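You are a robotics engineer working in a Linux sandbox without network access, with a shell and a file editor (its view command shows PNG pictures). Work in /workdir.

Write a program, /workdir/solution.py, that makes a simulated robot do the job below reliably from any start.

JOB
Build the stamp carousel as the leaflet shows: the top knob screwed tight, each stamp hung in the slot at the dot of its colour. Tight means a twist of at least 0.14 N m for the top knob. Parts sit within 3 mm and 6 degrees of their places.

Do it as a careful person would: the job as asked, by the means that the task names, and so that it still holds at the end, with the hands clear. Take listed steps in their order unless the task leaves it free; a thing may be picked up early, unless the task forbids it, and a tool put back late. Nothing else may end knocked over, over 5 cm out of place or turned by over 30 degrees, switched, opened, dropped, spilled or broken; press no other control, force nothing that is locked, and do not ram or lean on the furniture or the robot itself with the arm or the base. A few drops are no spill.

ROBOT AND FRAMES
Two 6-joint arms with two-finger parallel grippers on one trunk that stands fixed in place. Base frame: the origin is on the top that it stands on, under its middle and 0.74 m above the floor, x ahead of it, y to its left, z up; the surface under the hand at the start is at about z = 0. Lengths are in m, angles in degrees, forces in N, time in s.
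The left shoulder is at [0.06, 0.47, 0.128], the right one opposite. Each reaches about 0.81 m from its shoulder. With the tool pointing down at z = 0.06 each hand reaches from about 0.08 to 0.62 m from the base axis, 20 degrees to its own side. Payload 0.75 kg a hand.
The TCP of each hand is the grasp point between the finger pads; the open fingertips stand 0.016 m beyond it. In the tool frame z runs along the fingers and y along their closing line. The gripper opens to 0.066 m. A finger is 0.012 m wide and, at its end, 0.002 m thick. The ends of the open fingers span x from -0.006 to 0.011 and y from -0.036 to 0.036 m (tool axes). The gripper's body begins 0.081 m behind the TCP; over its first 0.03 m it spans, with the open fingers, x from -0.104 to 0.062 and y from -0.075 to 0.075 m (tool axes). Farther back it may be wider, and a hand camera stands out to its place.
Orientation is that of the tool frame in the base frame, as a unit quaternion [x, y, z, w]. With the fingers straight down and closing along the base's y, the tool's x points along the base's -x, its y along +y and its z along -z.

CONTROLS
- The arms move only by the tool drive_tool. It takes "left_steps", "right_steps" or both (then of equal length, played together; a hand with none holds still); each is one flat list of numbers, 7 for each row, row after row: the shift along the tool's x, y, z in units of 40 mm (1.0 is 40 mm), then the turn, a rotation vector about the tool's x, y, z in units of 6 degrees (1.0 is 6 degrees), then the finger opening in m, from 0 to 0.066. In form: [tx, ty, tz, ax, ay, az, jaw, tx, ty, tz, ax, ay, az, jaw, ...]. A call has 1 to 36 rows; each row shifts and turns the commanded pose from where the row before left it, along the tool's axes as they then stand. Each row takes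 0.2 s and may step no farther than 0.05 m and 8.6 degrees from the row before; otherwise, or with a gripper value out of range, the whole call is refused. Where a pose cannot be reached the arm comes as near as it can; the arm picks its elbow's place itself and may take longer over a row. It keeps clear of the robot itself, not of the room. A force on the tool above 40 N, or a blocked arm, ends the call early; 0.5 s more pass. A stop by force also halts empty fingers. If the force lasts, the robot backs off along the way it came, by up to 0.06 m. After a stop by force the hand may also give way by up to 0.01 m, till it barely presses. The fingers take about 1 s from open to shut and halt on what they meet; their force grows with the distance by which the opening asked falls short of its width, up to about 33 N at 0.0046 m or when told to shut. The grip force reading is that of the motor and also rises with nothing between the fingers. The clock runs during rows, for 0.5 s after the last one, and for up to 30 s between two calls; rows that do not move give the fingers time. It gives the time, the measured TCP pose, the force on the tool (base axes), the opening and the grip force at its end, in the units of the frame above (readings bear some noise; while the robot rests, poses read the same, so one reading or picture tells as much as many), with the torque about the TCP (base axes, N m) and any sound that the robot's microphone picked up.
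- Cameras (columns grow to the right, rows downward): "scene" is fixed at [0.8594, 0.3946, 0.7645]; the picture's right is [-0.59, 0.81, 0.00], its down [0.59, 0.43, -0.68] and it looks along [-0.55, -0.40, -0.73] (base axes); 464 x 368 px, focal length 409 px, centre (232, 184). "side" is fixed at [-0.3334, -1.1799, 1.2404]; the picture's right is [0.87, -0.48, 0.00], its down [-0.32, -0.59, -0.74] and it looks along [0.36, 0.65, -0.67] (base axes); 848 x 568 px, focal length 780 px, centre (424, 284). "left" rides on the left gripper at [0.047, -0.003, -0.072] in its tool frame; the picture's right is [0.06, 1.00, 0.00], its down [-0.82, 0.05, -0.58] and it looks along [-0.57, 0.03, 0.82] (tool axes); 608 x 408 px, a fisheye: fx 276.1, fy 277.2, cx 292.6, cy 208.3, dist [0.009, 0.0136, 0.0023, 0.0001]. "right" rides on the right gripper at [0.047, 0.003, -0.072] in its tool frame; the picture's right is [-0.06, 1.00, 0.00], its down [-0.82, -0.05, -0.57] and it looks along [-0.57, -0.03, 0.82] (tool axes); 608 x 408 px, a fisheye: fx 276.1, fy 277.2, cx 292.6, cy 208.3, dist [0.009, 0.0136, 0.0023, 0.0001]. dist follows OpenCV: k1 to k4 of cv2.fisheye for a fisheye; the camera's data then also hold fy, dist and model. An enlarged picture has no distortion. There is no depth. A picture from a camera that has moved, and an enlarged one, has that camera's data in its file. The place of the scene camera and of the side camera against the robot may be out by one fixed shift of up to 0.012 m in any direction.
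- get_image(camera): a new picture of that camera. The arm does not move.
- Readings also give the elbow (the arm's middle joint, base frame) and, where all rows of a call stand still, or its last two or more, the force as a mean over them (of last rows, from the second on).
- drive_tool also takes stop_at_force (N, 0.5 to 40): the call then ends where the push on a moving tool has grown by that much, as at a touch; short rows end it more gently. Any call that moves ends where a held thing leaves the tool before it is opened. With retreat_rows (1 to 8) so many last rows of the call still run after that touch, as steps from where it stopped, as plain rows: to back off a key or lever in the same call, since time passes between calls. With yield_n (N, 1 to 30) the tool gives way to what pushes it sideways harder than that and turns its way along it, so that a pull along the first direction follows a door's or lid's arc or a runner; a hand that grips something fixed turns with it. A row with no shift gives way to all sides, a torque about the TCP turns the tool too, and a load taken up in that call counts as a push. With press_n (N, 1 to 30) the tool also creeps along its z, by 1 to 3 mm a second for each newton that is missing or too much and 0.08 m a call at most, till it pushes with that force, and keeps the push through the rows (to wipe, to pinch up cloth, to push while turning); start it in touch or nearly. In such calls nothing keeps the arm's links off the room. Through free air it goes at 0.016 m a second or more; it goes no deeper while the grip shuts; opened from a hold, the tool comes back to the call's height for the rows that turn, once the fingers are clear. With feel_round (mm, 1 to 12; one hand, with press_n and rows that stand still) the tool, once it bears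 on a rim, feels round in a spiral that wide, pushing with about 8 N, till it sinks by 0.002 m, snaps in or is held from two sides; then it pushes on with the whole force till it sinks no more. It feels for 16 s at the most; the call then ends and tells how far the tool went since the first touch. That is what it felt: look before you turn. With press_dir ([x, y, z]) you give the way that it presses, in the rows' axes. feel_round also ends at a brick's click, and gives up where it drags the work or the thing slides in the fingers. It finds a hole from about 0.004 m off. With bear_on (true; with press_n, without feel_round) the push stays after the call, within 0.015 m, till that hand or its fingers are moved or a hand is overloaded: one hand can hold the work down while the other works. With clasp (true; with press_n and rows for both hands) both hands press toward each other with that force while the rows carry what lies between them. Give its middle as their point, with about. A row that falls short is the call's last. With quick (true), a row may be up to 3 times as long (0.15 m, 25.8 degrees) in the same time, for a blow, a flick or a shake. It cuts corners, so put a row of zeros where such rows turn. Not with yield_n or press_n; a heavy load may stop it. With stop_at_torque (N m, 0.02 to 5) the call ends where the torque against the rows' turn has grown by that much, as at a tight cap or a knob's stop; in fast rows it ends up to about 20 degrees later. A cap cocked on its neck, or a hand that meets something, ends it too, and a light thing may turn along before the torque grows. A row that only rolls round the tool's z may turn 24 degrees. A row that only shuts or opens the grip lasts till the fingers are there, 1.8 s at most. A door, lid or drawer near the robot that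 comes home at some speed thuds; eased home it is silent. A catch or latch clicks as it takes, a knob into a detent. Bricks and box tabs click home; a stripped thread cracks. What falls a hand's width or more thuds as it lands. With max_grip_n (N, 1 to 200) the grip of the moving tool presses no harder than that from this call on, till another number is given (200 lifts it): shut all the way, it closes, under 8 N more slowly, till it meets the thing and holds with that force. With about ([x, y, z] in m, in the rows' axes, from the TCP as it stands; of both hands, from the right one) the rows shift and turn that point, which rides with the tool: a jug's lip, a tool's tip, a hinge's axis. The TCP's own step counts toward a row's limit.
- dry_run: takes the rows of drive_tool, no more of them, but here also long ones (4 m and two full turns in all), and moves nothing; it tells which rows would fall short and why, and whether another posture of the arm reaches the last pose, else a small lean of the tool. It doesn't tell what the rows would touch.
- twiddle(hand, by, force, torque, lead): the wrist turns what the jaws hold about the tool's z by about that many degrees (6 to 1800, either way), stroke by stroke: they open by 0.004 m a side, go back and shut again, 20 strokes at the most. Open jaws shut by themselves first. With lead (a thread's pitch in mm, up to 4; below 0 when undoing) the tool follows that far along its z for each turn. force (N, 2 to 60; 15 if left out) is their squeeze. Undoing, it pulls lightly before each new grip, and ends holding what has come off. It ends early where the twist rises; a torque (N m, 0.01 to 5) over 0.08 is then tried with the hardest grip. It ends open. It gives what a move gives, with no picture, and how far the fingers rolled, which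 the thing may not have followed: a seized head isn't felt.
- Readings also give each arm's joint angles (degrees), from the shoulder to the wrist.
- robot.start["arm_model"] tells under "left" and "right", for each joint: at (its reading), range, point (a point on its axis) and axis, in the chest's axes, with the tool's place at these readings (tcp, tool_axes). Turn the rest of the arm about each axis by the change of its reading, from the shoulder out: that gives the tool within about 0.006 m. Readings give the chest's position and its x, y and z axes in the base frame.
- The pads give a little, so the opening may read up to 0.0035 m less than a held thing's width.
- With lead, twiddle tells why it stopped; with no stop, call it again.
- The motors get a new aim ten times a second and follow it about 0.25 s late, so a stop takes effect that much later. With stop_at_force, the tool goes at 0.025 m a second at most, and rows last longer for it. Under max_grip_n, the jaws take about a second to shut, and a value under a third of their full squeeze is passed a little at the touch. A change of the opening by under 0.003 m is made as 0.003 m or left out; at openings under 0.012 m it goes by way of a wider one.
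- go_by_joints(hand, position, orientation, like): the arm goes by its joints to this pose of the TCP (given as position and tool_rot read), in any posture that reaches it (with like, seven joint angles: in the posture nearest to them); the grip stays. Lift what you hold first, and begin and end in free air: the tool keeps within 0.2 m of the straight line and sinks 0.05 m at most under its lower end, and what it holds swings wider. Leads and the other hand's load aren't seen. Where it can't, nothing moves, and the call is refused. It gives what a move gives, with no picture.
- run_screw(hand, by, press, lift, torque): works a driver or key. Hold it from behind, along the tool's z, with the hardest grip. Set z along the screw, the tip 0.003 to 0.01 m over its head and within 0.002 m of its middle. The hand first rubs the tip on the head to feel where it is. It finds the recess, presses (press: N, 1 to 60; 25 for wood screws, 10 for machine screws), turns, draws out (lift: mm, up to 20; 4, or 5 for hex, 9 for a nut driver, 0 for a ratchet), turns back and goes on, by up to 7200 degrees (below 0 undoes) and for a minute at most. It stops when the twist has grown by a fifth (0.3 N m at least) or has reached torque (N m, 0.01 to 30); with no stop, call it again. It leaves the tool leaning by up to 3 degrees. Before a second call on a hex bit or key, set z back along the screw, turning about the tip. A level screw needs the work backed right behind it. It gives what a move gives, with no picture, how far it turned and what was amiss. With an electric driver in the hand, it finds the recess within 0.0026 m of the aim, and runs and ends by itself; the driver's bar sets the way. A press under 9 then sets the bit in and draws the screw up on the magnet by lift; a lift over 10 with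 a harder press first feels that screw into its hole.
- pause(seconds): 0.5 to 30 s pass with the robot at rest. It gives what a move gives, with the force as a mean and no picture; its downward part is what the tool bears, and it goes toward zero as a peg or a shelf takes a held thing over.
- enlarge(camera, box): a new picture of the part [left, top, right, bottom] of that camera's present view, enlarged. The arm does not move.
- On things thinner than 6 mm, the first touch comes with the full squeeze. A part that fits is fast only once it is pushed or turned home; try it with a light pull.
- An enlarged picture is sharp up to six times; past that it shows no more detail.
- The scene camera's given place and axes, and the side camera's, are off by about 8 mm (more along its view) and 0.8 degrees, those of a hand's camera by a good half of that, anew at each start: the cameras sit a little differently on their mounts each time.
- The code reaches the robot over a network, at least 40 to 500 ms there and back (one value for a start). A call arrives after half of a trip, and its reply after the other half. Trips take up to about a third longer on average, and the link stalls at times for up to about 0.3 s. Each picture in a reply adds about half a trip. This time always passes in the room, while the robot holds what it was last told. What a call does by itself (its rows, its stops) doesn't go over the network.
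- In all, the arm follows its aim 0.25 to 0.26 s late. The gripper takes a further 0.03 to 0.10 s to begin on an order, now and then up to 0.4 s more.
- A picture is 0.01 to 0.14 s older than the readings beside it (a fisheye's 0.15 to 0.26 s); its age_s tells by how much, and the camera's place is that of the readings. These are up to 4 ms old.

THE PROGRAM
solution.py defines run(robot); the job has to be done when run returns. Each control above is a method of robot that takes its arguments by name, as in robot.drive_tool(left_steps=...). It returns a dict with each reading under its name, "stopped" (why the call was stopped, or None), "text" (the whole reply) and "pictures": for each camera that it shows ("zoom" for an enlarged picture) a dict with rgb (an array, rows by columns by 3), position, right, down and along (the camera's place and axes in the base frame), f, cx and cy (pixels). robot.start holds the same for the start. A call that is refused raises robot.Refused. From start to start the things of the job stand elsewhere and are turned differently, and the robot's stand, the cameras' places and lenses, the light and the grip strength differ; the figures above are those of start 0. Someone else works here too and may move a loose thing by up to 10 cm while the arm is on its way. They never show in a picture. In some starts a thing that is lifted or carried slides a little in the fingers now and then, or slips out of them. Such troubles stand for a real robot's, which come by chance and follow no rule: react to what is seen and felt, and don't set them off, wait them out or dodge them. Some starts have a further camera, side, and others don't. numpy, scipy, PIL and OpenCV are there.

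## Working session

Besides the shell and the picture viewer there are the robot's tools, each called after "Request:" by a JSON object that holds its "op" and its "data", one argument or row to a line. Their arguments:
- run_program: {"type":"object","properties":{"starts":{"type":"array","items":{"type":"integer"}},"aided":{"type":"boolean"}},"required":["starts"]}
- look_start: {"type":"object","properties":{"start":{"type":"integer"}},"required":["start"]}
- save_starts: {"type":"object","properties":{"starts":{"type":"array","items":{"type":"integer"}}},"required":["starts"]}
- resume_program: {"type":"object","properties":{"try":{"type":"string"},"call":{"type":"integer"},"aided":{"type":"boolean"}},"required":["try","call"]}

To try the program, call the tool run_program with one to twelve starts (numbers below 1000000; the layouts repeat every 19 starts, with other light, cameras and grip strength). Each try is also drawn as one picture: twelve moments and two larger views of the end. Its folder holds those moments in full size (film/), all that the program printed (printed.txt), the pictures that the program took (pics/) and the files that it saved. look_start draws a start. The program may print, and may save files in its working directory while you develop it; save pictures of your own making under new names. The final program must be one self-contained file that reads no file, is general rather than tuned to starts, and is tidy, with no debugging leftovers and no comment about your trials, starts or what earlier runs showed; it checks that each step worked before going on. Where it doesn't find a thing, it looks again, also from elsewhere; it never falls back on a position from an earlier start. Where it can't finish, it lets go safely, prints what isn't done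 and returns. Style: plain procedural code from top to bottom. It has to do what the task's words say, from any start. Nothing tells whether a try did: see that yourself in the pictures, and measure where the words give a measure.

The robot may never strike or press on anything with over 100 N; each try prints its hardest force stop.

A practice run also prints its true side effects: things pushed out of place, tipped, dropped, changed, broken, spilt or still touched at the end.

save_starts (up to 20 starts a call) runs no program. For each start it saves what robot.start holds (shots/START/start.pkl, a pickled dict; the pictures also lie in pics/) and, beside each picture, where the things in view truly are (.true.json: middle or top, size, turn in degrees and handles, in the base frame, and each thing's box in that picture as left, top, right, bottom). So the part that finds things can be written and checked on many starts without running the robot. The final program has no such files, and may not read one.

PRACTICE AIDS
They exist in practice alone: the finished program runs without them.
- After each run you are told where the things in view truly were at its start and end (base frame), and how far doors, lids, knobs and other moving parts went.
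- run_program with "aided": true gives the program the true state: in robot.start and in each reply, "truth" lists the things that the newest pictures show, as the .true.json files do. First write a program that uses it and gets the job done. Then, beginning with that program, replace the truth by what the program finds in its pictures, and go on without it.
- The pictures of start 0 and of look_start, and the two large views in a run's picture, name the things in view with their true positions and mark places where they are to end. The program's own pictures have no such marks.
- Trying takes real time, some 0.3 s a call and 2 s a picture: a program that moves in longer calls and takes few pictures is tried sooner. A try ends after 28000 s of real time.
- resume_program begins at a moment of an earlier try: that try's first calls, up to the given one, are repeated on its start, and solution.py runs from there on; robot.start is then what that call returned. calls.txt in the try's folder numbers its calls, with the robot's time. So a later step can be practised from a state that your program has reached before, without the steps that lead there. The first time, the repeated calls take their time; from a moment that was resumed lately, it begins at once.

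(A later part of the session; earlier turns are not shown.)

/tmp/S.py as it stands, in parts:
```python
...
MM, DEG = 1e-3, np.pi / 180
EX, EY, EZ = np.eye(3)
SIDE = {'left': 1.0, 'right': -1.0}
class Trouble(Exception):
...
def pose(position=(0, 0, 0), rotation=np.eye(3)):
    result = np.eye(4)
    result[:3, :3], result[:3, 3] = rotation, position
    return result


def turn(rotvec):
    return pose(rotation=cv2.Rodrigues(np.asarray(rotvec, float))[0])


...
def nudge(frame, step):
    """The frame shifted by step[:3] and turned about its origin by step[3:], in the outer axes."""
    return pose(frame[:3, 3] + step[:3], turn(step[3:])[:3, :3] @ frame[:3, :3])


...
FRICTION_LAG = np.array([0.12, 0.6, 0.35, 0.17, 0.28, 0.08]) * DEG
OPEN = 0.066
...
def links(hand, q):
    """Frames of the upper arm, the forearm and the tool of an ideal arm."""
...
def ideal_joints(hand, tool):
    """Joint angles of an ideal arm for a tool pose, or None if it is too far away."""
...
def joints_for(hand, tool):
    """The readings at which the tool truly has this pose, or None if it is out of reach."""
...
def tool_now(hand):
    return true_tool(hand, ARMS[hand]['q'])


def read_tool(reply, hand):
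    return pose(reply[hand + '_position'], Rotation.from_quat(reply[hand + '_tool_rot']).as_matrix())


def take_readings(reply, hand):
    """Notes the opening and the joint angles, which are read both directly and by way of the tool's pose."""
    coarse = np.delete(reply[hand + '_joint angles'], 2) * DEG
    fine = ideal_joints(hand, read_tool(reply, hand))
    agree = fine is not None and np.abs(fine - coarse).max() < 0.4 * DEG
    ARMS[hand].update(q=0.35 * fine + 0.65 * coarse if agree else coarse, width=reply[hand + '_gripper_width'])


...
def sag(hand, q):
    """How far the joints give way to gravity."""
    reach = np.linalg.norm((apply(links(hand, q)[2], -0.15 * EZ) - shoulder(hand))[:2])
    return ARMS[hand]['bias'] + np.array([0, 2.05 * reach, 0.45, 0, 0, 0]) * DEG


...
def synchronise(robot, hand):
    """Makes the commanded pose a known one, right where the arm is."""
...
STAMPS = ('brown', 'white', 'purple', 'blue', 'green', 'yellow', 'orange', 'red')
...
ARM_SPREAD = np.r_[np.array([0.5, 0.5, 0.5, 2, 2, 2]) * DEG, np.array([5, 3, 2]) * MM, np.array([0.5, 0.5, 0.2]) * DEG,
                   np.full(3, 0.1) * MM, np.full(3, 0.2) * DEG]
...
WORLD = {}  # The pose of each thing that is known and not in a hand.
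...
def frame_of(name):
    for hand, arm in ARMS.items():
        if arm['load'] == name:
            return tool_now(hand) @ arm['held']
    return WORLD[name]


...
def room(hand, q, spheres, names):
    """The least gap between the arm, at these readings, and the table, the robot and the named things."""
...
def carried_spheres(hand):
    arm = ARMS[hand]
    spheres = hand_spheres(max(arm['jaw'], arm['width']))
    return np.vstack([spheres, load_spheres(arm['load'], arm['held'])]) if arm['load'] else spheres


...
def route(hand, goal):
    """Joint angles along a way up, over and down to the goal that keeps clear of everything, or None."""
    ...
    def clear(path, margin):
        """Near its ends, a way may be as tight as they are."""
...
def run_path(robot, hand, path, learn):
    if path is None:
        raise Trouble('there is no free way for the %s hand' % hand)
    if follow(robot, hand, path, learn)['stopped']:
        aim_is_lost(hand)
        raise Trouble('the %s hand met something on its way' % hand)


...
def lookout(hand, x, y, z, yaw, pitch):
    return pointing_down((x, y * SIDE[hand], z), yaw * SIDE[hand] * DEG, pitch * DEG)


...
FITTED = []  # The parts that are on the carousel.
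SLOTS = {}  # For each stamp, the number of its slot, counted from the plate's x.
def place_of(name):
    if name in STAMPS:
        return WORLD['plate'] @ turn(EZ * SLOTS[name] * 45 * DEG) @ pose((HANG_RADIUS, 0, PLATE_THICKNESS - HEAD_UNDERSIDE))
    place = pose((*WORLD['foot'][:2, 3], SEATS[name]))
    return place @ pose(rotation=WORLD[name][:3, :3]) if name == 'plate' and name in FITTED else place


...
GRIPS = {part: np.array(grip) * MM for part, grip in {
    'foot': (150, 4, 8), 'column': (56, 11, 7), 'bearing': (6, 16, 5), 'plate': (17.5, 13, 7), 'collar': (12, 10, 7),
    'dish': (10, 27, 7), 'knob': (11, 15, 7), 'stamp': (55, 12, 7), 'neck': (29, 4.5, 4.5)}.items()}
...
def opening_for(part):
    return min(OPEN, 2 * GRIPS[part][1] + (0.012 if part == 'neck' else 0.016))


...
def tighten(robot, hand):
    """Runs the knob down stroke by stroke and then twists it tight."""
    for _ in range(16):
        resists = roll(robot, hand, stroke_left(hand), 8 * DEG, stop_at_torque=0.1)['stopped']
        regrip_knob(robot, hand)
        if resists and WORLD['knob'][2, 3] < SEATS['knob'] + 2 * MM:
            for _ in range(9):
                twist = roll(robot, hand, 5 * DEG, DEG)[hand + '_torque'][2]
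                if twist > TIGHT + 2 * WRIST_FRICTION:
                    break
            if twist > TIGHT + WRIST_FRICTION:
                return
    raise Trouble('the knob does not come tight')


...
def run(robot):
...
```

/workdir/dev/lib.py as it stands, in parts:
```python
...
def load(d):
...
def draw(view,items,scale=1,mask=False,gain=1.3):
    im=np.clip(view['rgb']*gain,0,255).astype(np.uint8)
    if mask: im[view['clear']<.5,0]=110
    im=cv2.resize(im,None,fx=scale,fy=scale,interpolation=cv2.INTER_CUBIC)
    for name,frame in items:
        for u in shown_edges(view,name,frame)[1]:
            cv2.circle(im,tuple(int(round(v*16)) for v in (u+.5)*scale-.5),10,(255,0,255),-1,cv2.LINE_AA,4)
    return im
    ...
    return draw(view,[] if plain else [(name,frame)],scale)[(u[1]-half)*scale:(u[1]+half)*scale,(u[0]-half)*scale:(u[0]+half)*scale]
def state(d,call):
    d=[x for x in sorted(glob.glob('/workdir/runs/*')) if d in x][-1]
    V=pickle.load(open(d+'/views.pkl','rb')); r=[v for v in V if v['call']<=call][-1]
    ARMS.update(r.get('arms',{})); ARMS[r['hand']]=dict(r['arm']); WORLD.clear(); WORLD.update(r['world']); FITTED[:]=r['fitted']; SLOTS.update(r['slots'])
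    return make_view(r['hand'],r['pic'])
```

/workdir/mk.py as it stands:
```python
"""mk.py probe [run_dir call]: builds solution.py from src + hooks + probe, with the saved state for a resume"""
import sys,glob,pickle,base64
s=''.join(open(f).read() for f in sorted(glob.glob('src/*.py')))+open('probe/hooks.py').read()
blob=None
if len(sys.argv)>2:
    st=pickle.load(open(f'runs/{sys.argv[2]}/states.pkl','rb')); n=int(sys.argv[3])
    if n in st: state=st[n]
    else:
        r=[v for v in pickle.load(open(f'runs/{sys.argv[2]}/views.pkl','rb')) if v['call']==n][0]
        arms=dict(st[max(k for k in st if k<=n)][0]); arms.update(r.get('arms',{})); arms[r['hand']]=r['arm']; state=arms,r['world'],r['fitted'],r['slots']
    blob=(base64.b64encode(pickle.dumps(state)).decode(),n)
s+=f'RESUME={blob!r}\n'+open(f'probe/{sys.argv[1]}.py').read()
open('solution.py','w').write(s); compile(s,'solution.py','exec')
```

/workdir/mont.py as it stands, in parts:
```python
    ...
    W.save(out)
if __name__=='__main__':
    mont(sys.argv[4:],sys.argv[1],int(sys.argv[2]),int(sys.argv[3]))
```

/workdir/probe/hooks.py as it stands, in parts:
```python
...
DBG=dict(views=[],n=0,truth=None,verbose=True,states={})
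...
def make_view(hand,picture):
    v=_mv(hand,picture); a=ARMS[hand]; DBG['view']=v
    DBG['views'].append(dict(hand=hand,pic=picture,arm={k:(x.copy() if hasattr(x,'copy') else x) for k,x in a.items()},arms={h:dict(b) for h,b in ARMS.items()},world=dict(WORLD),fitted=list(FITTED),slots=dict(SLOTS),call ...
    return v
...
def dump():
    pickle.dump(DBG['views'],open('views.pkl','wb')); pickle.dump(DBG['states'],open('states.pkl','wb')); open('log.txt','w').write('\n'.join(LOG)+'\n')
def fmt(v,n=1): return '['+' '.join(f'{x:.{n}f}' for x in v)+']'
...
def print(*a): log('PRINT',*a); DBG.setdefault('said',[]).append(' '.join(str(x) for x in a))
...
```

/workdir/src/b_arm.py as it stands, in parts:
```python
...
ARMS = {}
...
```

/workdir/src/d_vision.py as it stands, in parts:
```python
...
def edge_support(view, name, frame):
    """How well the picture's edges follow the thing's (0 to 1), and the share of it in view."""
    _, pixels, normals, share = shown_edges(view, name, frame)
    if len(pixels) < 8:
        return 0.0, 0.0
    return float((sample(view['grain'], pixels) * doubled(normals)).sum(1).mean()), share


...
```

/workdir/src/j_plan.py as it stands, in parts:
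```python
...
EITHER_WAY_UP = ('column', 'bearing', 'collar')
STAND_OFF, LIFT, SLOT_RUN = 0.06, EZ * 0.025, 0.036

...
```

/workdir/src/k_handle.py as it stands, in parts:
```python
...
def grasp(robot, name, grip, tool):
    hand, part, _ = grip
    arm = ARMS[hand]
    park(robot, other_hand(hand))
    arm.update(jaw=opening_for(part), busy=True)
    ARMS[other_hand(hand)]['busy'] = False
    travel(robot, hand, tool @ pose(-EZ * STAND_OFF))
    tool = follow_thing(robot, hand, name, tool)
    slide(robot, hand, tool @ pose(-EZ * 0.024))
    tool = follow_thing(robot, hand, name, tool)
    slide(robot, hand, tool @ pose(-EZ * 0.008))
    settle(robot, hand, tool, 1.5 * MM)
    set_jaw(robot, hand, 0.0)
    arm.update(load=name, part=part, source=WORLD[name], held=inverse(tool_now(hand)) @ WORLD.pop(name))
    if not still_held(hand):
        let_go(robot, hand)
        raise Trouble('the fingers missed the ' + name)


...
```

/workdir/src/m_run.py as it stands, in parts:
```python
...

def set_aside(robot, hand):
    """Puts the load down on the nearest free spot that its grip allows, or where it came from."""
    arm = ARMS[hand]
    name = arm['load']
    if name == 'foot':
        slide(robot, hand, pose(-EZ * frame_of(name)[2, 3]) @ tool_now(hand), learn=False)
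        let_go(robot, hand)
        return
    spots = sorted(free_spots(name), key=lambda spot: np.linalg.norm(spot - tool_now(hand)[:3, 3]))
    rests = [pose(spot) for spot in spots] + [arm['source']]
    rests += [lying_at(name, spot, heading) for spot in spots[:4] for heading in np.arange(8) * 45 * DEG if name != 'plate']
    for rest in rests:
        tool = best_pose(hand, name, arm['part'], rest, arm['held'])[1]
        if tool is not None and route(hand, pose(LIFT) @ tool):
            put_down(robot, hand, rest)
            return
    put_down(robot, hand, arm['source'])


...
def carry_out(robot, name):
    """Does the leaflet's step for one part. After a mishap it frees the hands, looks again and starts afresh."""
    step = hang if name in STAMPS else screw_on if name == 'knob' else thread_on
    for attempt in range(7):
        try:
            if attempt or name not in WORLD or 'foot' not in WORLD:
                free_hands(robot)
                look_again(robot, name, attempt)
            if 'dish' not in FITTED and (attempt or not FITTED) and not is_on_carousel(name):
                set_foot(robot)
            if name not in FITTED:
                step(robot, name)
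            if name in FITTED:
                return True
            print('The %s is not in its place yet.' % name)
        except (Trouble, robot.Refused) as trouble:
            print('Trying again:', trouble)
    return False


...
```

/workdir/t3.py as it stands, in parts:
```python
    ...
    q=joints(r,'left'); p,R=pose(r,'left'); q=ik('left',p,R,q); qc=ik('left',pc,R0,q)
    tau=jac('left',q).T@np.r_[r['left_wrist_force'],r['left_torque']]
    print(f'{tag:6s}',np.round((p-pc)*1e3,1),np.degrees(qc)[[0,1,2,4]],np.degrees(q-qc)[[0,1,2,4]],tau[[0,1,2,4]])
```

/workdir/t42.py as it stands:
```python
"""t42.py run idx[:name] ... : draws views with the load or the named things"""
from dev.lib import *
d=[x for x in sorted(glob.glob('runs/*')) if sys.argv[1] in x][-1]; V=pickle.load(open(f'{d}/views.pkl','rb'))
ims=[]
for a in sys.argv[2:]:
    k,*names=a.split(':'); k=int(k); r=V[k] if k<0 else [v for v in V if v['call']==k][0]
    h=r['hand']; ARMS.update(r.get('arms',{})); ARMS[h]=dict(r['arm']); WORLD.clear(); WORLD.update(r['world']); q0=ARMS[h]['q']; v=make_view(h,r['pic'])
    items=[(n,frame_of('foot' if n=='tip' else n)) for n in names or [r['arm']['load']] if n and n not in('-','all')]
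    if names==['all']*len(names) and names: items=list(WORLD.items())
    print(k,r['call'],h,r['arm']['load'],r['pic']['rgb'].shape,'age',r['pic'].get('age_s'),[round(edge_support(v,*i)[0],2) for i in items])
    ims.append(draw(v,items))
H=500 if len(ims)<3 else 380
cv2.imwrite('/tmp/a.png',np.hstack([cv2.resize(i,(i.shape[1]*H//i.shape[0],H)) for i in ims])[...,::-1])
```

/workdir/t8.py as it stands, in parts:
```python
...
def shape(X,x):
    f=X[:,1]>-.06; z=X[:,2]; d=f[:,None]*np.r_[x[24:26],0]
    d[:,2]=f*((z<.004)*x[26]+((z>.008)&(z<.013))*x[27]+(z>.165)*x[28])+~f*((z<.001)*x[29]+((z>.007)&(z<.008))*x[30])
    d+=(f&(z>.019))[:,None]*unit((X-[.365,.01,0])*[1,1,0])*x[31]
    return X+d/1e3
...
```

```bash
cd /workdir; ls -la runs/031_start27 runs/028_start27 runs/009_start19 | head -40; grep -v 'slide\|jaw' runs/031_start27/log.txt | cut -c1-220 | sed -n 20,60p; ls /tmp/S.py
```

```text
runs/009_start19:
total 13712
drwxr-xr-x  2 agent agent     4096 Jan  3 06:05 .
drwxr-xr-x 58 agent agent     4096 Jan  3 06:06 ..
-rw-r--r--  1 agent agent      713 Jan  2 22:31 cal.pkl
-rw-r--r--  1 agent agent      789 Jan  1  1970 calls.txt
-rw-r--r--  1 agent agent  1316268 Jan  1  1970 film.png
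-rw-r--r--  1 agent agent 12682671 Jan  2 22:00 log.pkl
-rw-r--r--  1 agent agent       23 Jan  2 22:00 printed.txt
-rw-r--r--  1 agent agent    10010 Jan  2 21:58 solution.py
-rw-r--r--  1 agent agent     3161 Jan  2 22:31 world.pkl

runs/028_start27:
total 1456
drwxr-xr-x  2 agent agent    4096 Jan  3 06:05 .
drwxr-xr-x 58 agent agent    4096 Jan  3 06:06 ..
-rw-r--r--  1 agent agent    5558 Jan  1  1970 calls.txt
-rw-r--r--  1 agent agent 1315259 Jan  1  1970 film.png
-rw-r--r--  1 agent agent   13468 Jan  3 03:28 log.txt
-rw-r--r--  1 agent agent      61 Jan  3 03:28 printed.txt
-rw-r--r--  1 agent agent   89824 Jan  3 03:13 solution.py
-rw-r--r--  1 agent agent   43125 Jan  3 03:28 states.pkl

runs/031_start27:
total 1436
drwxr-xr-x  2 agent agent    4096 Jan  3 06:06 .
drwxr-xr-x 58 agent agent    4096 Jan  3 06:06 ..
-rw-r--r--  1 agent agent   11847 Jan  1  1970 calls.txt
-rw-r--r--  1 agent agent 1318656 Jan  1  1970 film.png
-rw-r--r--  1 agent agent   13209 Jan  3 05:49 log.txt
-rw-r--r--  1 agent agent     390 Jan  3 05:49 printed.txt
-rw-r--r--  1 agent agent  102379 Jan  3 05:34 solution.py
-rw-r--r--  1 agent agent    6721 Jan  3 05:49 states.pkl
295   roll 280 q6 140 tz 0.05 [-1 1 2] w27.5 g22
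297   roll -280 q6 -139 tz 0.00 [-2 -6 -3] w45.5 g0
298   knob [244.5 -49.1 157.0] sup 0.55 [([0.242, -0.047, 0.167], 0, 125.0)] [([0.242, -0.047, 0.083], 0, -85.0)]
306   roll 279 q6 139 tz 0.05 [2 4 -0] w27.1 g22
308   roll -280 q6 -140 tz 0.01 [0 1 -2] w46.0 g0
309   knob [244.1 -49.8 155.9] sup 0.56 [([0.242, -0.048, 0.166], 0, -149.0)] [([0.242, -0.048, 0.083], 0, -88.0)]
312 STOPPED drive_tool stopped in row 13 (right hand): the torque grew by the amount asked; the commanded pose is now the measured one
313 go_by_joints t=718 [] [1 4 1] w26.4 g22
313   roll 280 q6 -47 tz -0.21 [1 4 1] w26.4 g22
315   roll -93 q6 -139 tz 0.00 [1 -0 -3] w46.4 g0
316   knob [242.5 -50.3 155.4] sup 0.57 [([0.241, -0.049, 0.166], 0, 117.0)] [([0.241, -0.049, 0.083], 0, -92.0)]
319   roll 5 q6 -136 tz 0.20 [3 6 0] w27.5 g22
320   roll 5 q6 -130 tz 0.09 [2 5 1] w27.1 g23
321   roll 5 q6 -126 tz 0.11 [4 9 -0] w26.8 g22
322   roll 5 q6 -121 tz 0.21 [4 6 0] w26.8 g22
323   roll 5 q6 -117 tz 0.24 [2 5 0] w26.8 g22
324   roll 5 q6 -111 tz 0.24 [3 5 1] w26.8 g22
325   roll 5 q6 -107 tz 0.31 [2 2 0] w26.8 g23
328   carousel [0.7 -0.5 1.1] tilt[0.0 -0.1] yaw -37.0 sup 0.92
328 ===== brown t=743
328  carry brown ('right', 'stamp') lean 0 from [352 -194 40] [-0.00 0.00 1.00] rest None
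330   refine brown q 0.86 [0.0 0.1 -0.8] [0.1 0.1 -0.0]
332   refine brown q 0.73 [0.0 -0.1 0.2] [-0.0 0.0 0.0]
337   load brown [0.3 0.1 -0.0][-0.1 -0.0 0.0] True sup 0.80
337 PRINT Trying again: there is no free way for the right hand
339   load brown [-0.1 -0.0 -0.0][0.0 -0.1 0.0] True sup 0.91
358   carousel [-0.3 -0.2 0.9] tilt[0.0 -0.0] yaw 0.1 sup 0.84
358   noted brown False None sup 0.03
358   review True missing []
358  carry brown ('right', 'stamp') lean 0 from [140 -199 34] [0.00 0.00 1.00] rest None
360   refine brown q 0.87 [0.4 -0.1 -2.2] [0.1 -0.1 -0.0]
362   refine brown q 0.82 [0.1 -0.3 0.2] [0.0 -0.0 -0.0]
367   load brown [-0.1 0.1 -0.6][-0.7 -0.1 -0.0] True sup 0.92
367 PRINT Trying again: there is no free way for the right hand
369   load brown [-0.0 0.0 -0.0][0.0 -0.0 0.0] True sup 0.92
390   carousel [0.2 -0.0 0.6] tilt[0.1 0.0] yaw 0.0 sup 0.79
390   noted brown False None sup 0.24
390   review True missing []
390  carry brown ('right', 'stamp') lean 0 from [140 -200 33] [0.01 -0.00 1.00] rest None
392   refine brown q 0.93 [0.5 -0.3 -1.3] [-0.2 -0.2 0.0]
394   refine brown q 0.83 [0.2 0.0 0.2] [0.0 -0.0 -0.0]
/tmp/S.py
```

```bash
cd /workdir
python - <<'E'
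s=open('probe/hooks.py').read()
s=s.replace("DBG['views'].append(dict(hand=hand,pic=picture,","DBG['views'].append(dict(hand=hand,pic=dict(picture,rgb=cv2.imencode('.jpg',picture['rgb'],[cv2.IMWRITE_JPEG_QUALITY,96,cv2.IMWRITE_JPEG_SAMPLING_FACTOR,cv2.IMWRITE_JPEG_SAMPLING_FACTOR_444])[1]),")
s=s.replace("pickle.dump(DBG['views'],open('views.pkl','wb')); ","[pickle.dump(DBG['views'][k:k+100],open('views%d.pkl'%(k//100),'wb')) for k in range(0,len(DBG['views']),100)]; ")
open('probe/hooks.py','w').write(s)
s=open('dev/lib.py').read()
s=s[:s.index('def state(')]+'''def rundir(d): return [x for x in sorted(glob.glob('/workdir/runs/*')) if d in x][-1]
_V={}
def views_of(d):
    d=rundir(d)
    if d not in _V: _V[d]=[v for f in sorted(glob.glob(d+'/views*.pkl')) for v in pickle.load(open(f,'rb'))]
    return _V[d]
def enter(r):
    ARMS.update({h:dict(a) for h,a in r['arms'].items()}); ARMS[r['hand']]=dict(r['arm']); WORLD.clear(); WORLD.update(r['world']); FITTED[:]=r['fitted']; SLOTS.update(r['slots'])
    v=make_view(r['hand'],dict(r['pic'],rgb=cv2.imdecode(r['pic']['rgb'],1))); v['call']=r['call']; v['truth']=r['truth']; return v
def state(d,call): return enter([v for v in views_of(d) if v['call']<=call][-1])
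'''
open('dev/lib.py','w').write(s)
open('t42.py','w').write('''"""t42.py run call[:name] ... : draws views with the load or the named things"""
from dev.lib import *
ims=[]
for a in sys.argv[2:]:
    k,*names=a.split(':'); v=state(sys.argv[1],int(k)); h=v['hand']
    items=[(n,frame_of('foot' if n=='tip' else n)) for n in names or [ARMS[h]['load']] if n and n not in('-','all')]
    if names==['all']: items=list(WORLD.items())
    print(v['call'],h,ARMS[h]['load'],[round(edge_support(v,*i)[0],2) for i in items])
    ims.append(draw(v,items))
H=500 if len(ims)<3 else 380
cv2.imwrite('/tmp/a.png',np.hstack([cv2.resize(i,(i.shape[1]*H//i.shape[0],H)) for i in ims])[...,::-1])
''')
s=open('mk.py').read()
s=s.replace("pickle.load(open(f'runs/{sys.argv[2]}/views.pkl','rb'))","(v for f in glob.glob(f'runs/{sys.argv[2]}/views*.pkl') for v in pickle.load(open(f,'rb')))")
open('mk.py','w').write(s)
E
ls runs/009_*/world.pkl runs/02[5-9]*/states.pkl; cat t31.py; python -c "
import pickle;w=pickle.load(open('runs/009_start19/world.pkl','rb'));print(type(w), w.keys() if isinstance(w,dict) else [type(x) for x in w])"; du -sh runs; df -h . | tail -1
```

```text
runs/009_start19/world.pkl
runs/009_start21/world.pkl
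runs/009_start22/world.pkl
runs/009_start25/world.pkl
runs/009_start26/world.pkl
runs/009_start29/world.pkl
runs/009_start30/world.pkl
runs/009_start31/world.pkl
runs/009_start33/world.pkl
runs/009_start35/world.pkl
runs/025_start34/states.pkl
runs/026_start23/states.pkl
runs/026_start24/states.pkl
runs/026_start28/states.pkl
runs/026_start34/states.pkl
runs/027_start23/states.pkl
runs/027_start24/states.pkl
runs/027_start34/states.pkl
runs/028_start20/states.pkl
runs/028_start27/states.pkl
runs/028_start32/states.pkl
runs/029_start27/states.pkl
from dev.lib import *
import S
for d in sorted(glob.glob('runs/009*'+(sys.argv[1:]+[''])[0])):
    C=pickle.load(open(d+'/cal.pkl','rb')); WORLD.clear(); WORLD.update(pickle.load(open(d+'/world.pkl','rb'))); FITTED.clear()
    for h in SIDE: ARMS[h]=dict(errors=C[h][0],load=None)
    SLOTS.update({n:(-k+3)%8 for k,n in enumerate(STAMPS)})
    move_carousel([.24,-.055]); out=[]
    for n in STACK+STAMPS:
        t0=time.time(); s=n+':'
        for i in range(4):
            try: (h,part,lean),tool,rest=next_carry(n)
            except Trouble as e: s+=str(e); break
            held=inverse(tool)@WORLD[n]; lean=np.degrees(np.arctan2(held[0,2],-held[2,2]))
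            s+=f'{h[0]}{lean:.0f}'+'N'*(part=='neck')+('roll%d'%np.degrees(np.arcsin(tool[2,1])))*int(abs(tool[2,1])>.1)
            if rest is None: s+='(%.1f)'%fitting_pose(h,n,held)[0]; break
            s+='>%s%d,%d>'%('U' if rest[2,2]>.5 else 'L',rest[0,3]*100,rest[1,3]*100); WORLD[n]=rest
        WORLD[n]=place_of(n); FITTED.append(n); out+=[] if '>' not in s and 'no' not in s and 'roll' not in s else [s+('[%ds]'%(time.time()-t0) if time.time()-t0>3 else '')]
    print(d[-2:],' '.join(out),flush=True)
<class 'dict'> dict_keys(['leaflet', 'parts board', 'stamp board', 'foot', 'plate', 'dish', 'knob', 'collar', 'blue', 'green', 'purple', 'red', 'yellow', 'orange', 'white', 'bearing', 'brown', 'column'])
741M	runs
/dev/vda        252G  2.2G   79G   3% /
```

```bash
cd /workdir && python - <<'E'
import pickle,glob
W={}
for f in glob.glob('runs/009_*/world.pkl'): W[int(f.split('start')[1].split('/')[0])%19]=pickle.load(open(f,'rb'))
for f in sorted(glob.glob('runs/02[6-8]*/states.pkl')):
    st=pickle.load(open(f,'rb')); k=int(f.split('start')[1].split('/')[0])%19
    if st: W[k]=st[min(st)][1]
print({k:len(v) for k,v in sorted(W.items())}); pickle.dump(W,open('worlds.pkl','wb'))
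E
cat > kin.py <<'E'
"""kin.py layouts seed [v]: runs the job on a fake robot with stubbed vision"""
import os; os.environ['OMP_NUM_THREADS']='1'; os.environ['OPENBLAS_NUM_THREADS']='1'
from dev.lib import *
import S,traceback
V=len(sys.argv)>3
class Fake:
    class Refused(Exception): pass
    def __init__(s): s.t=0; s.n=0
    def reply(s,h,q,stopped=None):
        a=ARMS[h]; T=links(h,q)[2]; s.n+=1
        w=a['jaw'] if a['jaw'] else 2*GRIPS[a['part']][1]-.0025
        return {'stopped':stopped,h+'_position':T[:3,3],h+'_tool_rot':Rotation.from_matrix(T[:3,:3]).as_quat(),h+'_joint angles':np.insert(q/DEG,2,0),h+'_gripper_width':w,h+'_torque':[0,0,.3],h+'_wrist_force':[0,0,0]}
    def drive_tool(s,left_steps=None,right_steps=None,**o):
        h='left' if left_steps else 'right'; rows=np.reshape(left_steps or right_steps,(-1,7)); assert len(rows)<=36; s.t+=.2*len(rows)+.7
        for r in rows:
            assert np.linalg.norm(r[:3])*.04<=.05 and (np.linalg.norm(r[3:6])*6<=8.6 or not r[:5].any() and abs(r[5])<=4),r
            s.aim[h]=s.aim[h]@nudge(np.eye(4),np.r_[r[:3]*.04,r[3:6]*6*DEG])
        stop=None
        if 'stop_at_torque' in o:
            WORLD['knob'][2,3]-=.001
            if WORLD['knob'][2,3]<.1555: stop='torque'
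        return s.land(h,stop)
    def land(s,h,stop=None):
        o=ideal_joints(h,s.aim[h]); q=o+sag(h,o)-ARMS[h]['bias']; q=np.clip(s.q[h],q-FRICTION_LAG,q+FRICTION_LAG)+rng.normal(size=6)*.05*DEG; s.q[h]=q
        return s.reply(h,q,stop)
    def go_by_joints(s,hand,position,orientation,like): s.aim[hand]=pose(position,Rotation.from_quat(orientation).as_matrix()); return s.land(hand)
said=[]
def wrap(n,f):
    o=getattr(S,n)
    def g(*a,**k): r=o(*a,**k); f(r,*a); return r
    setattr(S,n,g)
def jig(f,t,r): return nudge(f,np.r_[rng.normal(size=3)*t*MM,rng.normal(size=3)*r*DEG])
S.look=lambda robot,hand: dict(hand=hand,camera=tool_now(hand)); S.look_closely=lambda robot,hand,*a: dict(hand=hand,camera=tool_now(hand))
S.without=lambda v,n: v; S.fit=lambda name,g,*a: jig(g,.15,.1); S.edge_support=lambda *a:(.9,1); S.quality=lambda *a:.9; S.evidence=lambda *a:1
S.fit_plate=lambda g,v: g; S.refine=lambda n,g,*a:(.9,jig(g,.15,0)); S.seen_on_carousel=lambda n,v: place_of(n)@turn(EZ*rng.uniform(0,7)*(n=='plate')); S.review=lambda *a: True
S.print=lambda *a: said.append('!'+' '.join(map(str,a)).replace('Trying again: ',''))
def carry(r,name):
    (h,part,lean),tool,rest=r
    said.append(f"{name}:{h[0]}{lean/DEG:.0f}"+'N'*(part=='neck')+('' if rest is None else '>%s%d,%d'%('U' if rest[2,2]>.5 else 'L',rest[0,3]*100,rest[1,3]*100)))
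wrap('next_carry',carry)
def grabbed(r,robot,name,grip,tool): a=ARMS[grip[0]]; a['held']=nudge(a['held'],np.r_[rng.normal(size=3)*[.7,0,.7]*MM,0,rng.normal()*.3*DEG,0])
wrap('grasp',grabbed)
def tight(r,*a): WORLD['plate']=WORLD['plate']@turn(-EZ*rng.uniform(0,40)*DEG)
wrap('tighten',tight)
W=pickle.load(open('worlds.pkl','rb'))
def setup(k,seed):
    global rng
    rng=np.random.default_rng([k,seed]); WORLD.clear(); WORLD.update({n:f.copy() for n,f in W[k].items()}); FITTED.clear(); said.clear(); SLOTS.update({n:(-j+3)%8 for j,n in enumerate(STAMPS)})
    r=Fake(); r.aim={}; r.q={}
    for h in SIDE:
        ARMS[h]=dict(errors=rng.normal(size=12)*ARM_SPREAD[:12]*.8,bias=np.zeros(6),jaw=OPEN,load=None,way_out=[],busy=False,width=OPEN,mount=np.eye(4))
        q=joints_for(h,lookout(h,.27,.43,.31,-20,0)); ARMS[h]['q']=r.q[h]=q; synchronise(r,h)
    return r
if __name__=='__main__':
  for k in (sorted(W) if sys.argv[1]=='all' else sorted(W)[int(sys.argv[1][1])::2] if sys.argv[1][0]=='h' else map(int,sys.argv[1].split(','))):
    for seed in map(int,sys.argv[2].split(',')):
        r=setup(k,seed); t0=time.time(); S.raise_hands=S.survey=lambda robot: None
        try: S.run(r)
        except Exception: said.append('!'+traceback.format_exc()[-500:])
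        out=[s for s in said if V or s[0]=='!' or '>' in s]; out=[s for i,s in enumerate(out) if V or s not in out[:i]]
        print(k,seed,'t=%d calls=%d cpu=%d'%(r.t,r.n,time.time()-t0),WORLD['foot'][:2,3]*100,' '.join(out)[:900],flush=True)
E
time python kin.py 8 0 v
```

```text
{0: 18, 1: 18, 2: 18, 3: 18, 4: 17, 5: 18, 6: 18, 7: 18, 8: 18, 9: 18, 10: 18, 11: 18, 12: 18, 13: 18, 14: 18, 15: 18, 16: 18}
8 0 t=11 calls=7 cpu=2 [31.74 -4.16] !py", line 150, in send
    reply = robot.drive_tool(**{hand + '_steps': np.ravel(rows[first:first + 36]).tolist()}, **options)
  File "/workdir/kin.py", line 22, in drive_tool
    return s.land(h,stop)
           ~~~~~~^^^^^^^^
  File "/workdir/kin.py", line 25, in land
    return s.reply(h,q,stop)
           ~~~~~~~^^^^^^^^^^
  File "/workdir/kin.py", line 11, in reply
    w=a['jaw'] if a['jaw'] else 2*GRIPS[a['part']][1]-.0025
                                        ~^^^^^^^^
KeyError: 'part'

real	0m3.851s
user	0m3.520s
sys	0m0.143s
```

```bash
cd /workdir && cat > /tmp/e.py <<'E'
from dev.ed import *
sub('k_handle.py',"arm.update(jaw=opening_for(part), busy=True)","arm.update(part=part, jaw=opening_for(part), busy=True)")
sub('k_handle.py',"arm.update(load=name, part=part, source","arm.update(load=name, source")
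E
PYTHONPATH=. python /tmp/e.py; python -c "
import pickle;W=pickle.load(open('worlds.pkl','rb'));print(set(W[0])-set(W[4]))"; time python kin.py 8 0 v
```

```text
{'brown'}
8 0 t=2574 calls=905 cpu=93 [24.49 -5.66] column:l-28 bearing:l-15 plate:l-15 collar:l-15 dish:r0 knob:r0 brown:r0 !there is no free way for the right hand brown:r0 !there is no free way for the right hand brown:r0 !there is no free way for the right hand brown:r0 !there is no free way for the right hand brown:r0 !there is no free way for the right hand brown:r0 !there is no free way for the right hand brown:r0 !there is no free way for the right hand white:r0 !there is no free way for the right hand !the brown is not in the fingers white:r0 !there is no free way for the right hand white:r0 !there is no free way for the right hand white:r0 !there is no free way for the right hand white:r0 !there is no free way for the right hand white:r0 !there is no free way for the right hand purple:r0 !there is no free way for the right hand !the white is not in the fingers purple:r0 !there is no free way for the right hand purple:r0 !there i
real	1m34.176s
user	1m34.101s
sys	0m0.048s
```

```bash
cd /workdir && sed -i 's/STAND_OFF, LIFT, SLOT_RUN = 0.06, EZ \* 0.025, 0.036/STAND_OFF, LIFT, SLOT_RUN = 0.06, EZ * 0.025, 0.042/' src/j_plan.py && sed -i 's/for attempt in range(7)/for attempt in range(ATTEMPTS)/; s/^def set_aside/ATTEMPTS = 7\n\n\ndef set_aside/' src/m_run.py && sed -i 's/^said=\[\]/said=[]; S.ATTEMPTS=3/' kin.py && (python kin.py h0 0 > /tmp/k0 & python kin.py h1 0 > /tmp/k1; wait; cat /tmp/k0 /tmp/k1)
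```

```text
0 0 t=798 calls=323 cpu=64 [25.44 -6.01] purple:r-70>U50,-37 blue:r107>L50,-34 !there is no free way for the right hand !the orange is not in the fingers !Not fitted: orange, red
2 0 t=780 calls=305 cpu=58 [22.52 -4.5 ] !there is no free way for the right hand !the green is not in the fingers !the yellow is not in the fingers !the orange is not in the fingers !Not fitted: green, yellow, orange, red
4 0 t=363 calls=145 cpu=17 [22.62 -4.65] !^^^^^^^
  File "/tmp/S.py", line 1798, in hang
    hand = bring(robot, name)
  File "/tmp/S.py", line 1561, in bring
    grip, tool, rest = next_carry(name)
                       ~~~~~~~~~~^^^^^^
  File "/workdir/kin.py", line 30, in g
    def g(*a,**k): r=o(*a,**k); f(r,*a); return r
                     ~^^^^^^^^
  File "/tmp/S.py", line 1412, in next_carry
    starts = [WORLD[name]] + ([flipped(name, WORLD[name])] if name in EITHER_WAY_UP else [])
              ~~~~~^^^^^^
KeyError: 'brown'

6 0 t=1007 calls=399 cpu=110 [23.69 -5.02] collar:l-55>U44,26 knob:r-138>L44,-51 knob:r42>U44,-50 purple:r-107N>L44,-53 !there is no free way for the right hand !the yellow is not in the fingers !Not fitted: yellow
8 0 t=797 calls=317 cpu=47 [24.49 -5.66] !there is no free way for the right hand !the white is not in the fingers yellow:r-70>U45,-37 !Not fitted: white
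10 0 t=958 calls=364 cpu=58 [20.07  0.01] knob:r-138>L42,-45 knob:r42>U30,-42 !there is no free way for the right hand !the purple is not in the fingers green:r-28>U32,13 !the blue is not in the fingers !Not fitted: white, purple, blue
12 0 t=776 calls=304 cpu=30 [24.41 -5.41] !there is no free way for the right hand !the green is not in the fingers !the yellow is not in the fingers !the orange is not in the fingers !Not fitted: green, yellow, orange
14 0 t=851 calls=330 cpu=30 [25.56 -6.47] !there is no free way for the left hand !there is no free way for the right hand !the green is not in the fingers !the yellow is not in the fingers !Not fitted: green, yellow
16 0 t=931 calls=354 cpu=40 [22.17 -3.17] !there is no free way for the right hand !the brown is not in the fingers !the white is not in the fingers !the purple is not in the fingers yellow:r-70>U47,-34 !Not fitted: brown, white, purple, red
1 0 t=1150 calls=431 cpu=114 [22.36 -1.8 ] collar:l-55>U50,29 !there is no free way for the right hand !the purple is not in the fingers !there is no free way for the left hand yellow:r125>L42,-46 !the yellow is not in the fingers !Not fitted: purple, blue, green, yellow, red
3 0 t=855 calls=324 cpu=82 [22.91 -4.53] purple:r-125>L50,-34 purple:r55>U42,-48 !there is no free way for the right hand !the purple is not in the fingers !the blue is not in the fingers !the green is not in the fingers !the yellow is not in the fingers !Not fitted: purple, blue, green, yellow
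5 0 t=907 calls=341 cpu=64 [22.48 -4.28] !there is no free way for the right hand !the brown is not in the fingers !the white is not in the fingers !the yellow is not in the fingers !the orange is not in the fingers !Not fitted: brown, white, yellow, orange, red
7 0 t=789 calls=313 cpu=53 [25.52 -5.87] blue:r-107N>L21,16 !there is no free way for the right hand !the green is not in the fingers !Not fitted: green
9 0 t=142 calls=48 cpu=34 [23.43 -4.93] !there is no way to take the bearing !Not fitted: bearing, plate, collar, dish, knob, brown, white, purple, blue, green, yellow, orange, red
11 0 t=822 calls=319 cpu=53 [22.54 -4.55] !there is no free way for the right hand yellow:r-125>L51,-34 !the green is not in the fingers yellow:r55>U42,-47 !the yellow is not in the fingers !the orange is not in the fingers !Not fitted: green, yellow, orange, red
13 0 t=981 calls=388 cpu=60 [23.54 -4.99] collar:l-55>U48,28 !there is no free way for the right hand purple:r-107>L37,-37 !the white is not in the fingers purple:r-55>U14,22 !Not fitted: white, red
15 0 t=838 calls=331 cpu=31 [22.66 -4.42] !there is no free way for the right hand !the green is not in the fingers !the orange is not in the fingers !Not fitted: green, orange, red
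```

```bash
cd /workdir && python - <<'E'
s=open('kin.py').read()
s=s.replace("W=pickle.load",'''def why(robot,hand,goal):
    p=route(hand,goal)
    if p is None:
        q=joints_for(hand,goal); sp=carried_spheres(hand)
        said.append('!goal %s q%s %s start %s'%((goal[:3,3]/MM).round(),None if q is None else (q/DEG).round(),None if q is None else {n:round(float(g)/MM,1) for n in ['']+list(WORLD) for g in [room(hand,q,sp,[n] if n else [])] if g<.009},(ARMS[hand]['q']/DEG).round()))
        pickle.dump((ARMS,WORLD,FITTED,SLOTS,hand,goal),open('/tmp/fail.pkl','wb'))
    run_path(robot,hand,p,True)
S.travel=why
W=pickle.load''').replace('S.ATTEMPTS=3','S.ATTEMPTS=2')
open('kin.py','w').write(s)
E
cat > /tmp/e.py <<'E'
from dev.ed import *
sub('m_run.py',"if attempt or name not in WORLD or 'foot' not in WORLD:","if attempt or name not in WORLD or 'foot' not in WORLD or any(arm['jaw'] == 0 for arm in ARMS.values()):")
E
PYTHONPATH=. python /tmp/e.py;  (python kin.py 12,14 0 > /tmp/k0 & python kin.py 15,5 0 > /tmp/k1; wait; cat /tmp/k0 /tmp/k1)
```

```text
12 0 t=854 calls=335 cpu=32 [24.41 -5.41] !goal [183.  26. 127.] q[ 76.  33.  60.  -0.  87. 117.] {} start [ 60.  -2. 116.   0.  65. -12.] !there is no free way for the right hand !goal [182.  28. 126.] q[ 76.  33.  60.   0.  87. 117.] {} start [ 15.   7. 108.   1.  65.   3.] !goal [259.  51. 126.] q[69. 47. 34.  0. 98. 12.] {} start [ 23. -12. 128.   1.  64.  -2.] !goal [259.  51. 125.] q[69. 47. 35.  0. 98. 12.] {} start [ -4.   8. 107.   1.  66.   1.] !goal [327.  12. 126.] q[61. 44. 40.  0. 95. -3.] {} start [ 45. -19. 134.   0.  64.  -1.] !goal [330.  10. 126.] q[61. 45. 39.  0. 96. 46.] {} start [ 25. -13. 129.   1.  64.  -3.] !Not fitted: green, yellow, orange
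14 0 t=863 calls=336 cpu=32 [25.56 -6.47] !goal [254. -65. 211.] q[72. 25. 63.  1. 66.  5.] {} start [80. 40. 47. -4. 69. 14.] !there is no free way for the left hand !goal [251.  41. 126.] q[71. 41. 46. -0. 92.  6.] {} start [ 42.   3. 111.  -0.  65.   1.] !there is no free way for the right hand !goal [250.  41. 127.] q[71. 41. 47. -0. 91.  4.] {} start [ 41.  -1. 117.   0.  63.  -1.] !goal [325.  16. 127.] q[ 62.  44.  42.  -0.  93. -12.] {} start [  8.  -2. 118.   0.  63.   2.] !goal [327.  16. 125.] q[62. 45. 40. -0. 95. 35.] {} start [  0.   2. 114.   0.  64.   2.] !Not fitted: green, yellow
15 0 t=793 calls=317 cpu=33 [22.66 -4.42] !goal [130. -70. 126.] q[80. 11. 96.  3. 73. 77.] {'': 4.1, 'leaflet': 4.1, 'parts board': 4.1, 'stamp board': 4.1, 'red': 4.1, 'yellow': 4.1, 'orange': 4.1, 'foot': 4.1, 'column': 4.1, 'bearing': 4.1, 'plate': 4.1, 'collar': 4.1, 'dish': 4.1, 'knob': 4.1, 'brown': 4.1, 'white': 4.1, 'purple': 4.1, 'blue': 4.1} start [52. 15. 95.  3. 69.  4.] !there is no free way for the right hand !goal [130. -71. 126.] q[80. 11. 96.  3. 73. 73.] {'': 0.3, 'leaflet': 0.3, 'parts board': 0.3, 'stamp board': 0.3, 'red': 0.3, 'yellow': 0.3, 'orange': 0.3, 'foot': 0.3, 'column': 0.3, 'bearing': 0.3, 'plate': 0.3, 'collar': 0.3, 'dish': 0.3, 'knob': 0.3, 'brown': 0.3, 'white': 0.3, 'purple': 0.3, 'blue': 0.3} start [ 74.  -7. 126.   3.  61.   1.] !goal [201.  61. 127.] q[75. 43. 43.  3. 94. -7.] {} start [ 46.  -3. 120.   2.  63.  -2.] !goal [200.  59. 124.] q[75. 43. 45.  3. 92. -4.] {} start [ 47.   5. 11
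5 0 t=997 calls=375 cpu=39 [22.48 -4.28] !goal [250.  61. 125.] q[ 70.  49.  32.  -0.  99. -27.] {} start [44. 25. 79. -0. 76.  1.] !there is no free way for the right hand !goal [253.  61. 125.] q[70. 50. 32. -0. 99. 16.] {} start [ 61.  -6. 124.  -1.  62.   2.] !goal [317.  13. 125.] q[62. 43. 44. -0. 94. 14.] {} start [ 46.   8. 106.  -1.  67.  -1.] !goal [315.  13. 127.] q[62. 42. 46. -1. 93.  2.] {} start [12. 22. 86. -1. 72.  2.] !goal [139. -93. 126.] q[ 78.   7. 101.  -0.  73.  44.] {} start [ 31.  -1. 117.  -1.  65.   7.] !goal [138. -94. 126.] q[ 78.   7. 101.  -1.  72.  49.] {} start [ 20.   5. 110.  -0.  66.   0.] !goal [129. -17. 127.] q[81. 21. 81. -0. 79. 97.] {'': 5.6, 'leaflet': 5.6, 'parts board': 5.6, 'stamp board': 5.6, 'red': 5.6, 'foot': 5.6, 'column': 5.6, 'bearing': 5.6, 'plate': 5.6, 'collar': 5.6, 'dish': 5.6, 'knob': 5.6, 'brown': 5.6, 'white': 5.6, 'purple': 5.6, 'blue': 5.6, 'green': 5.6, 'yellow': 
```

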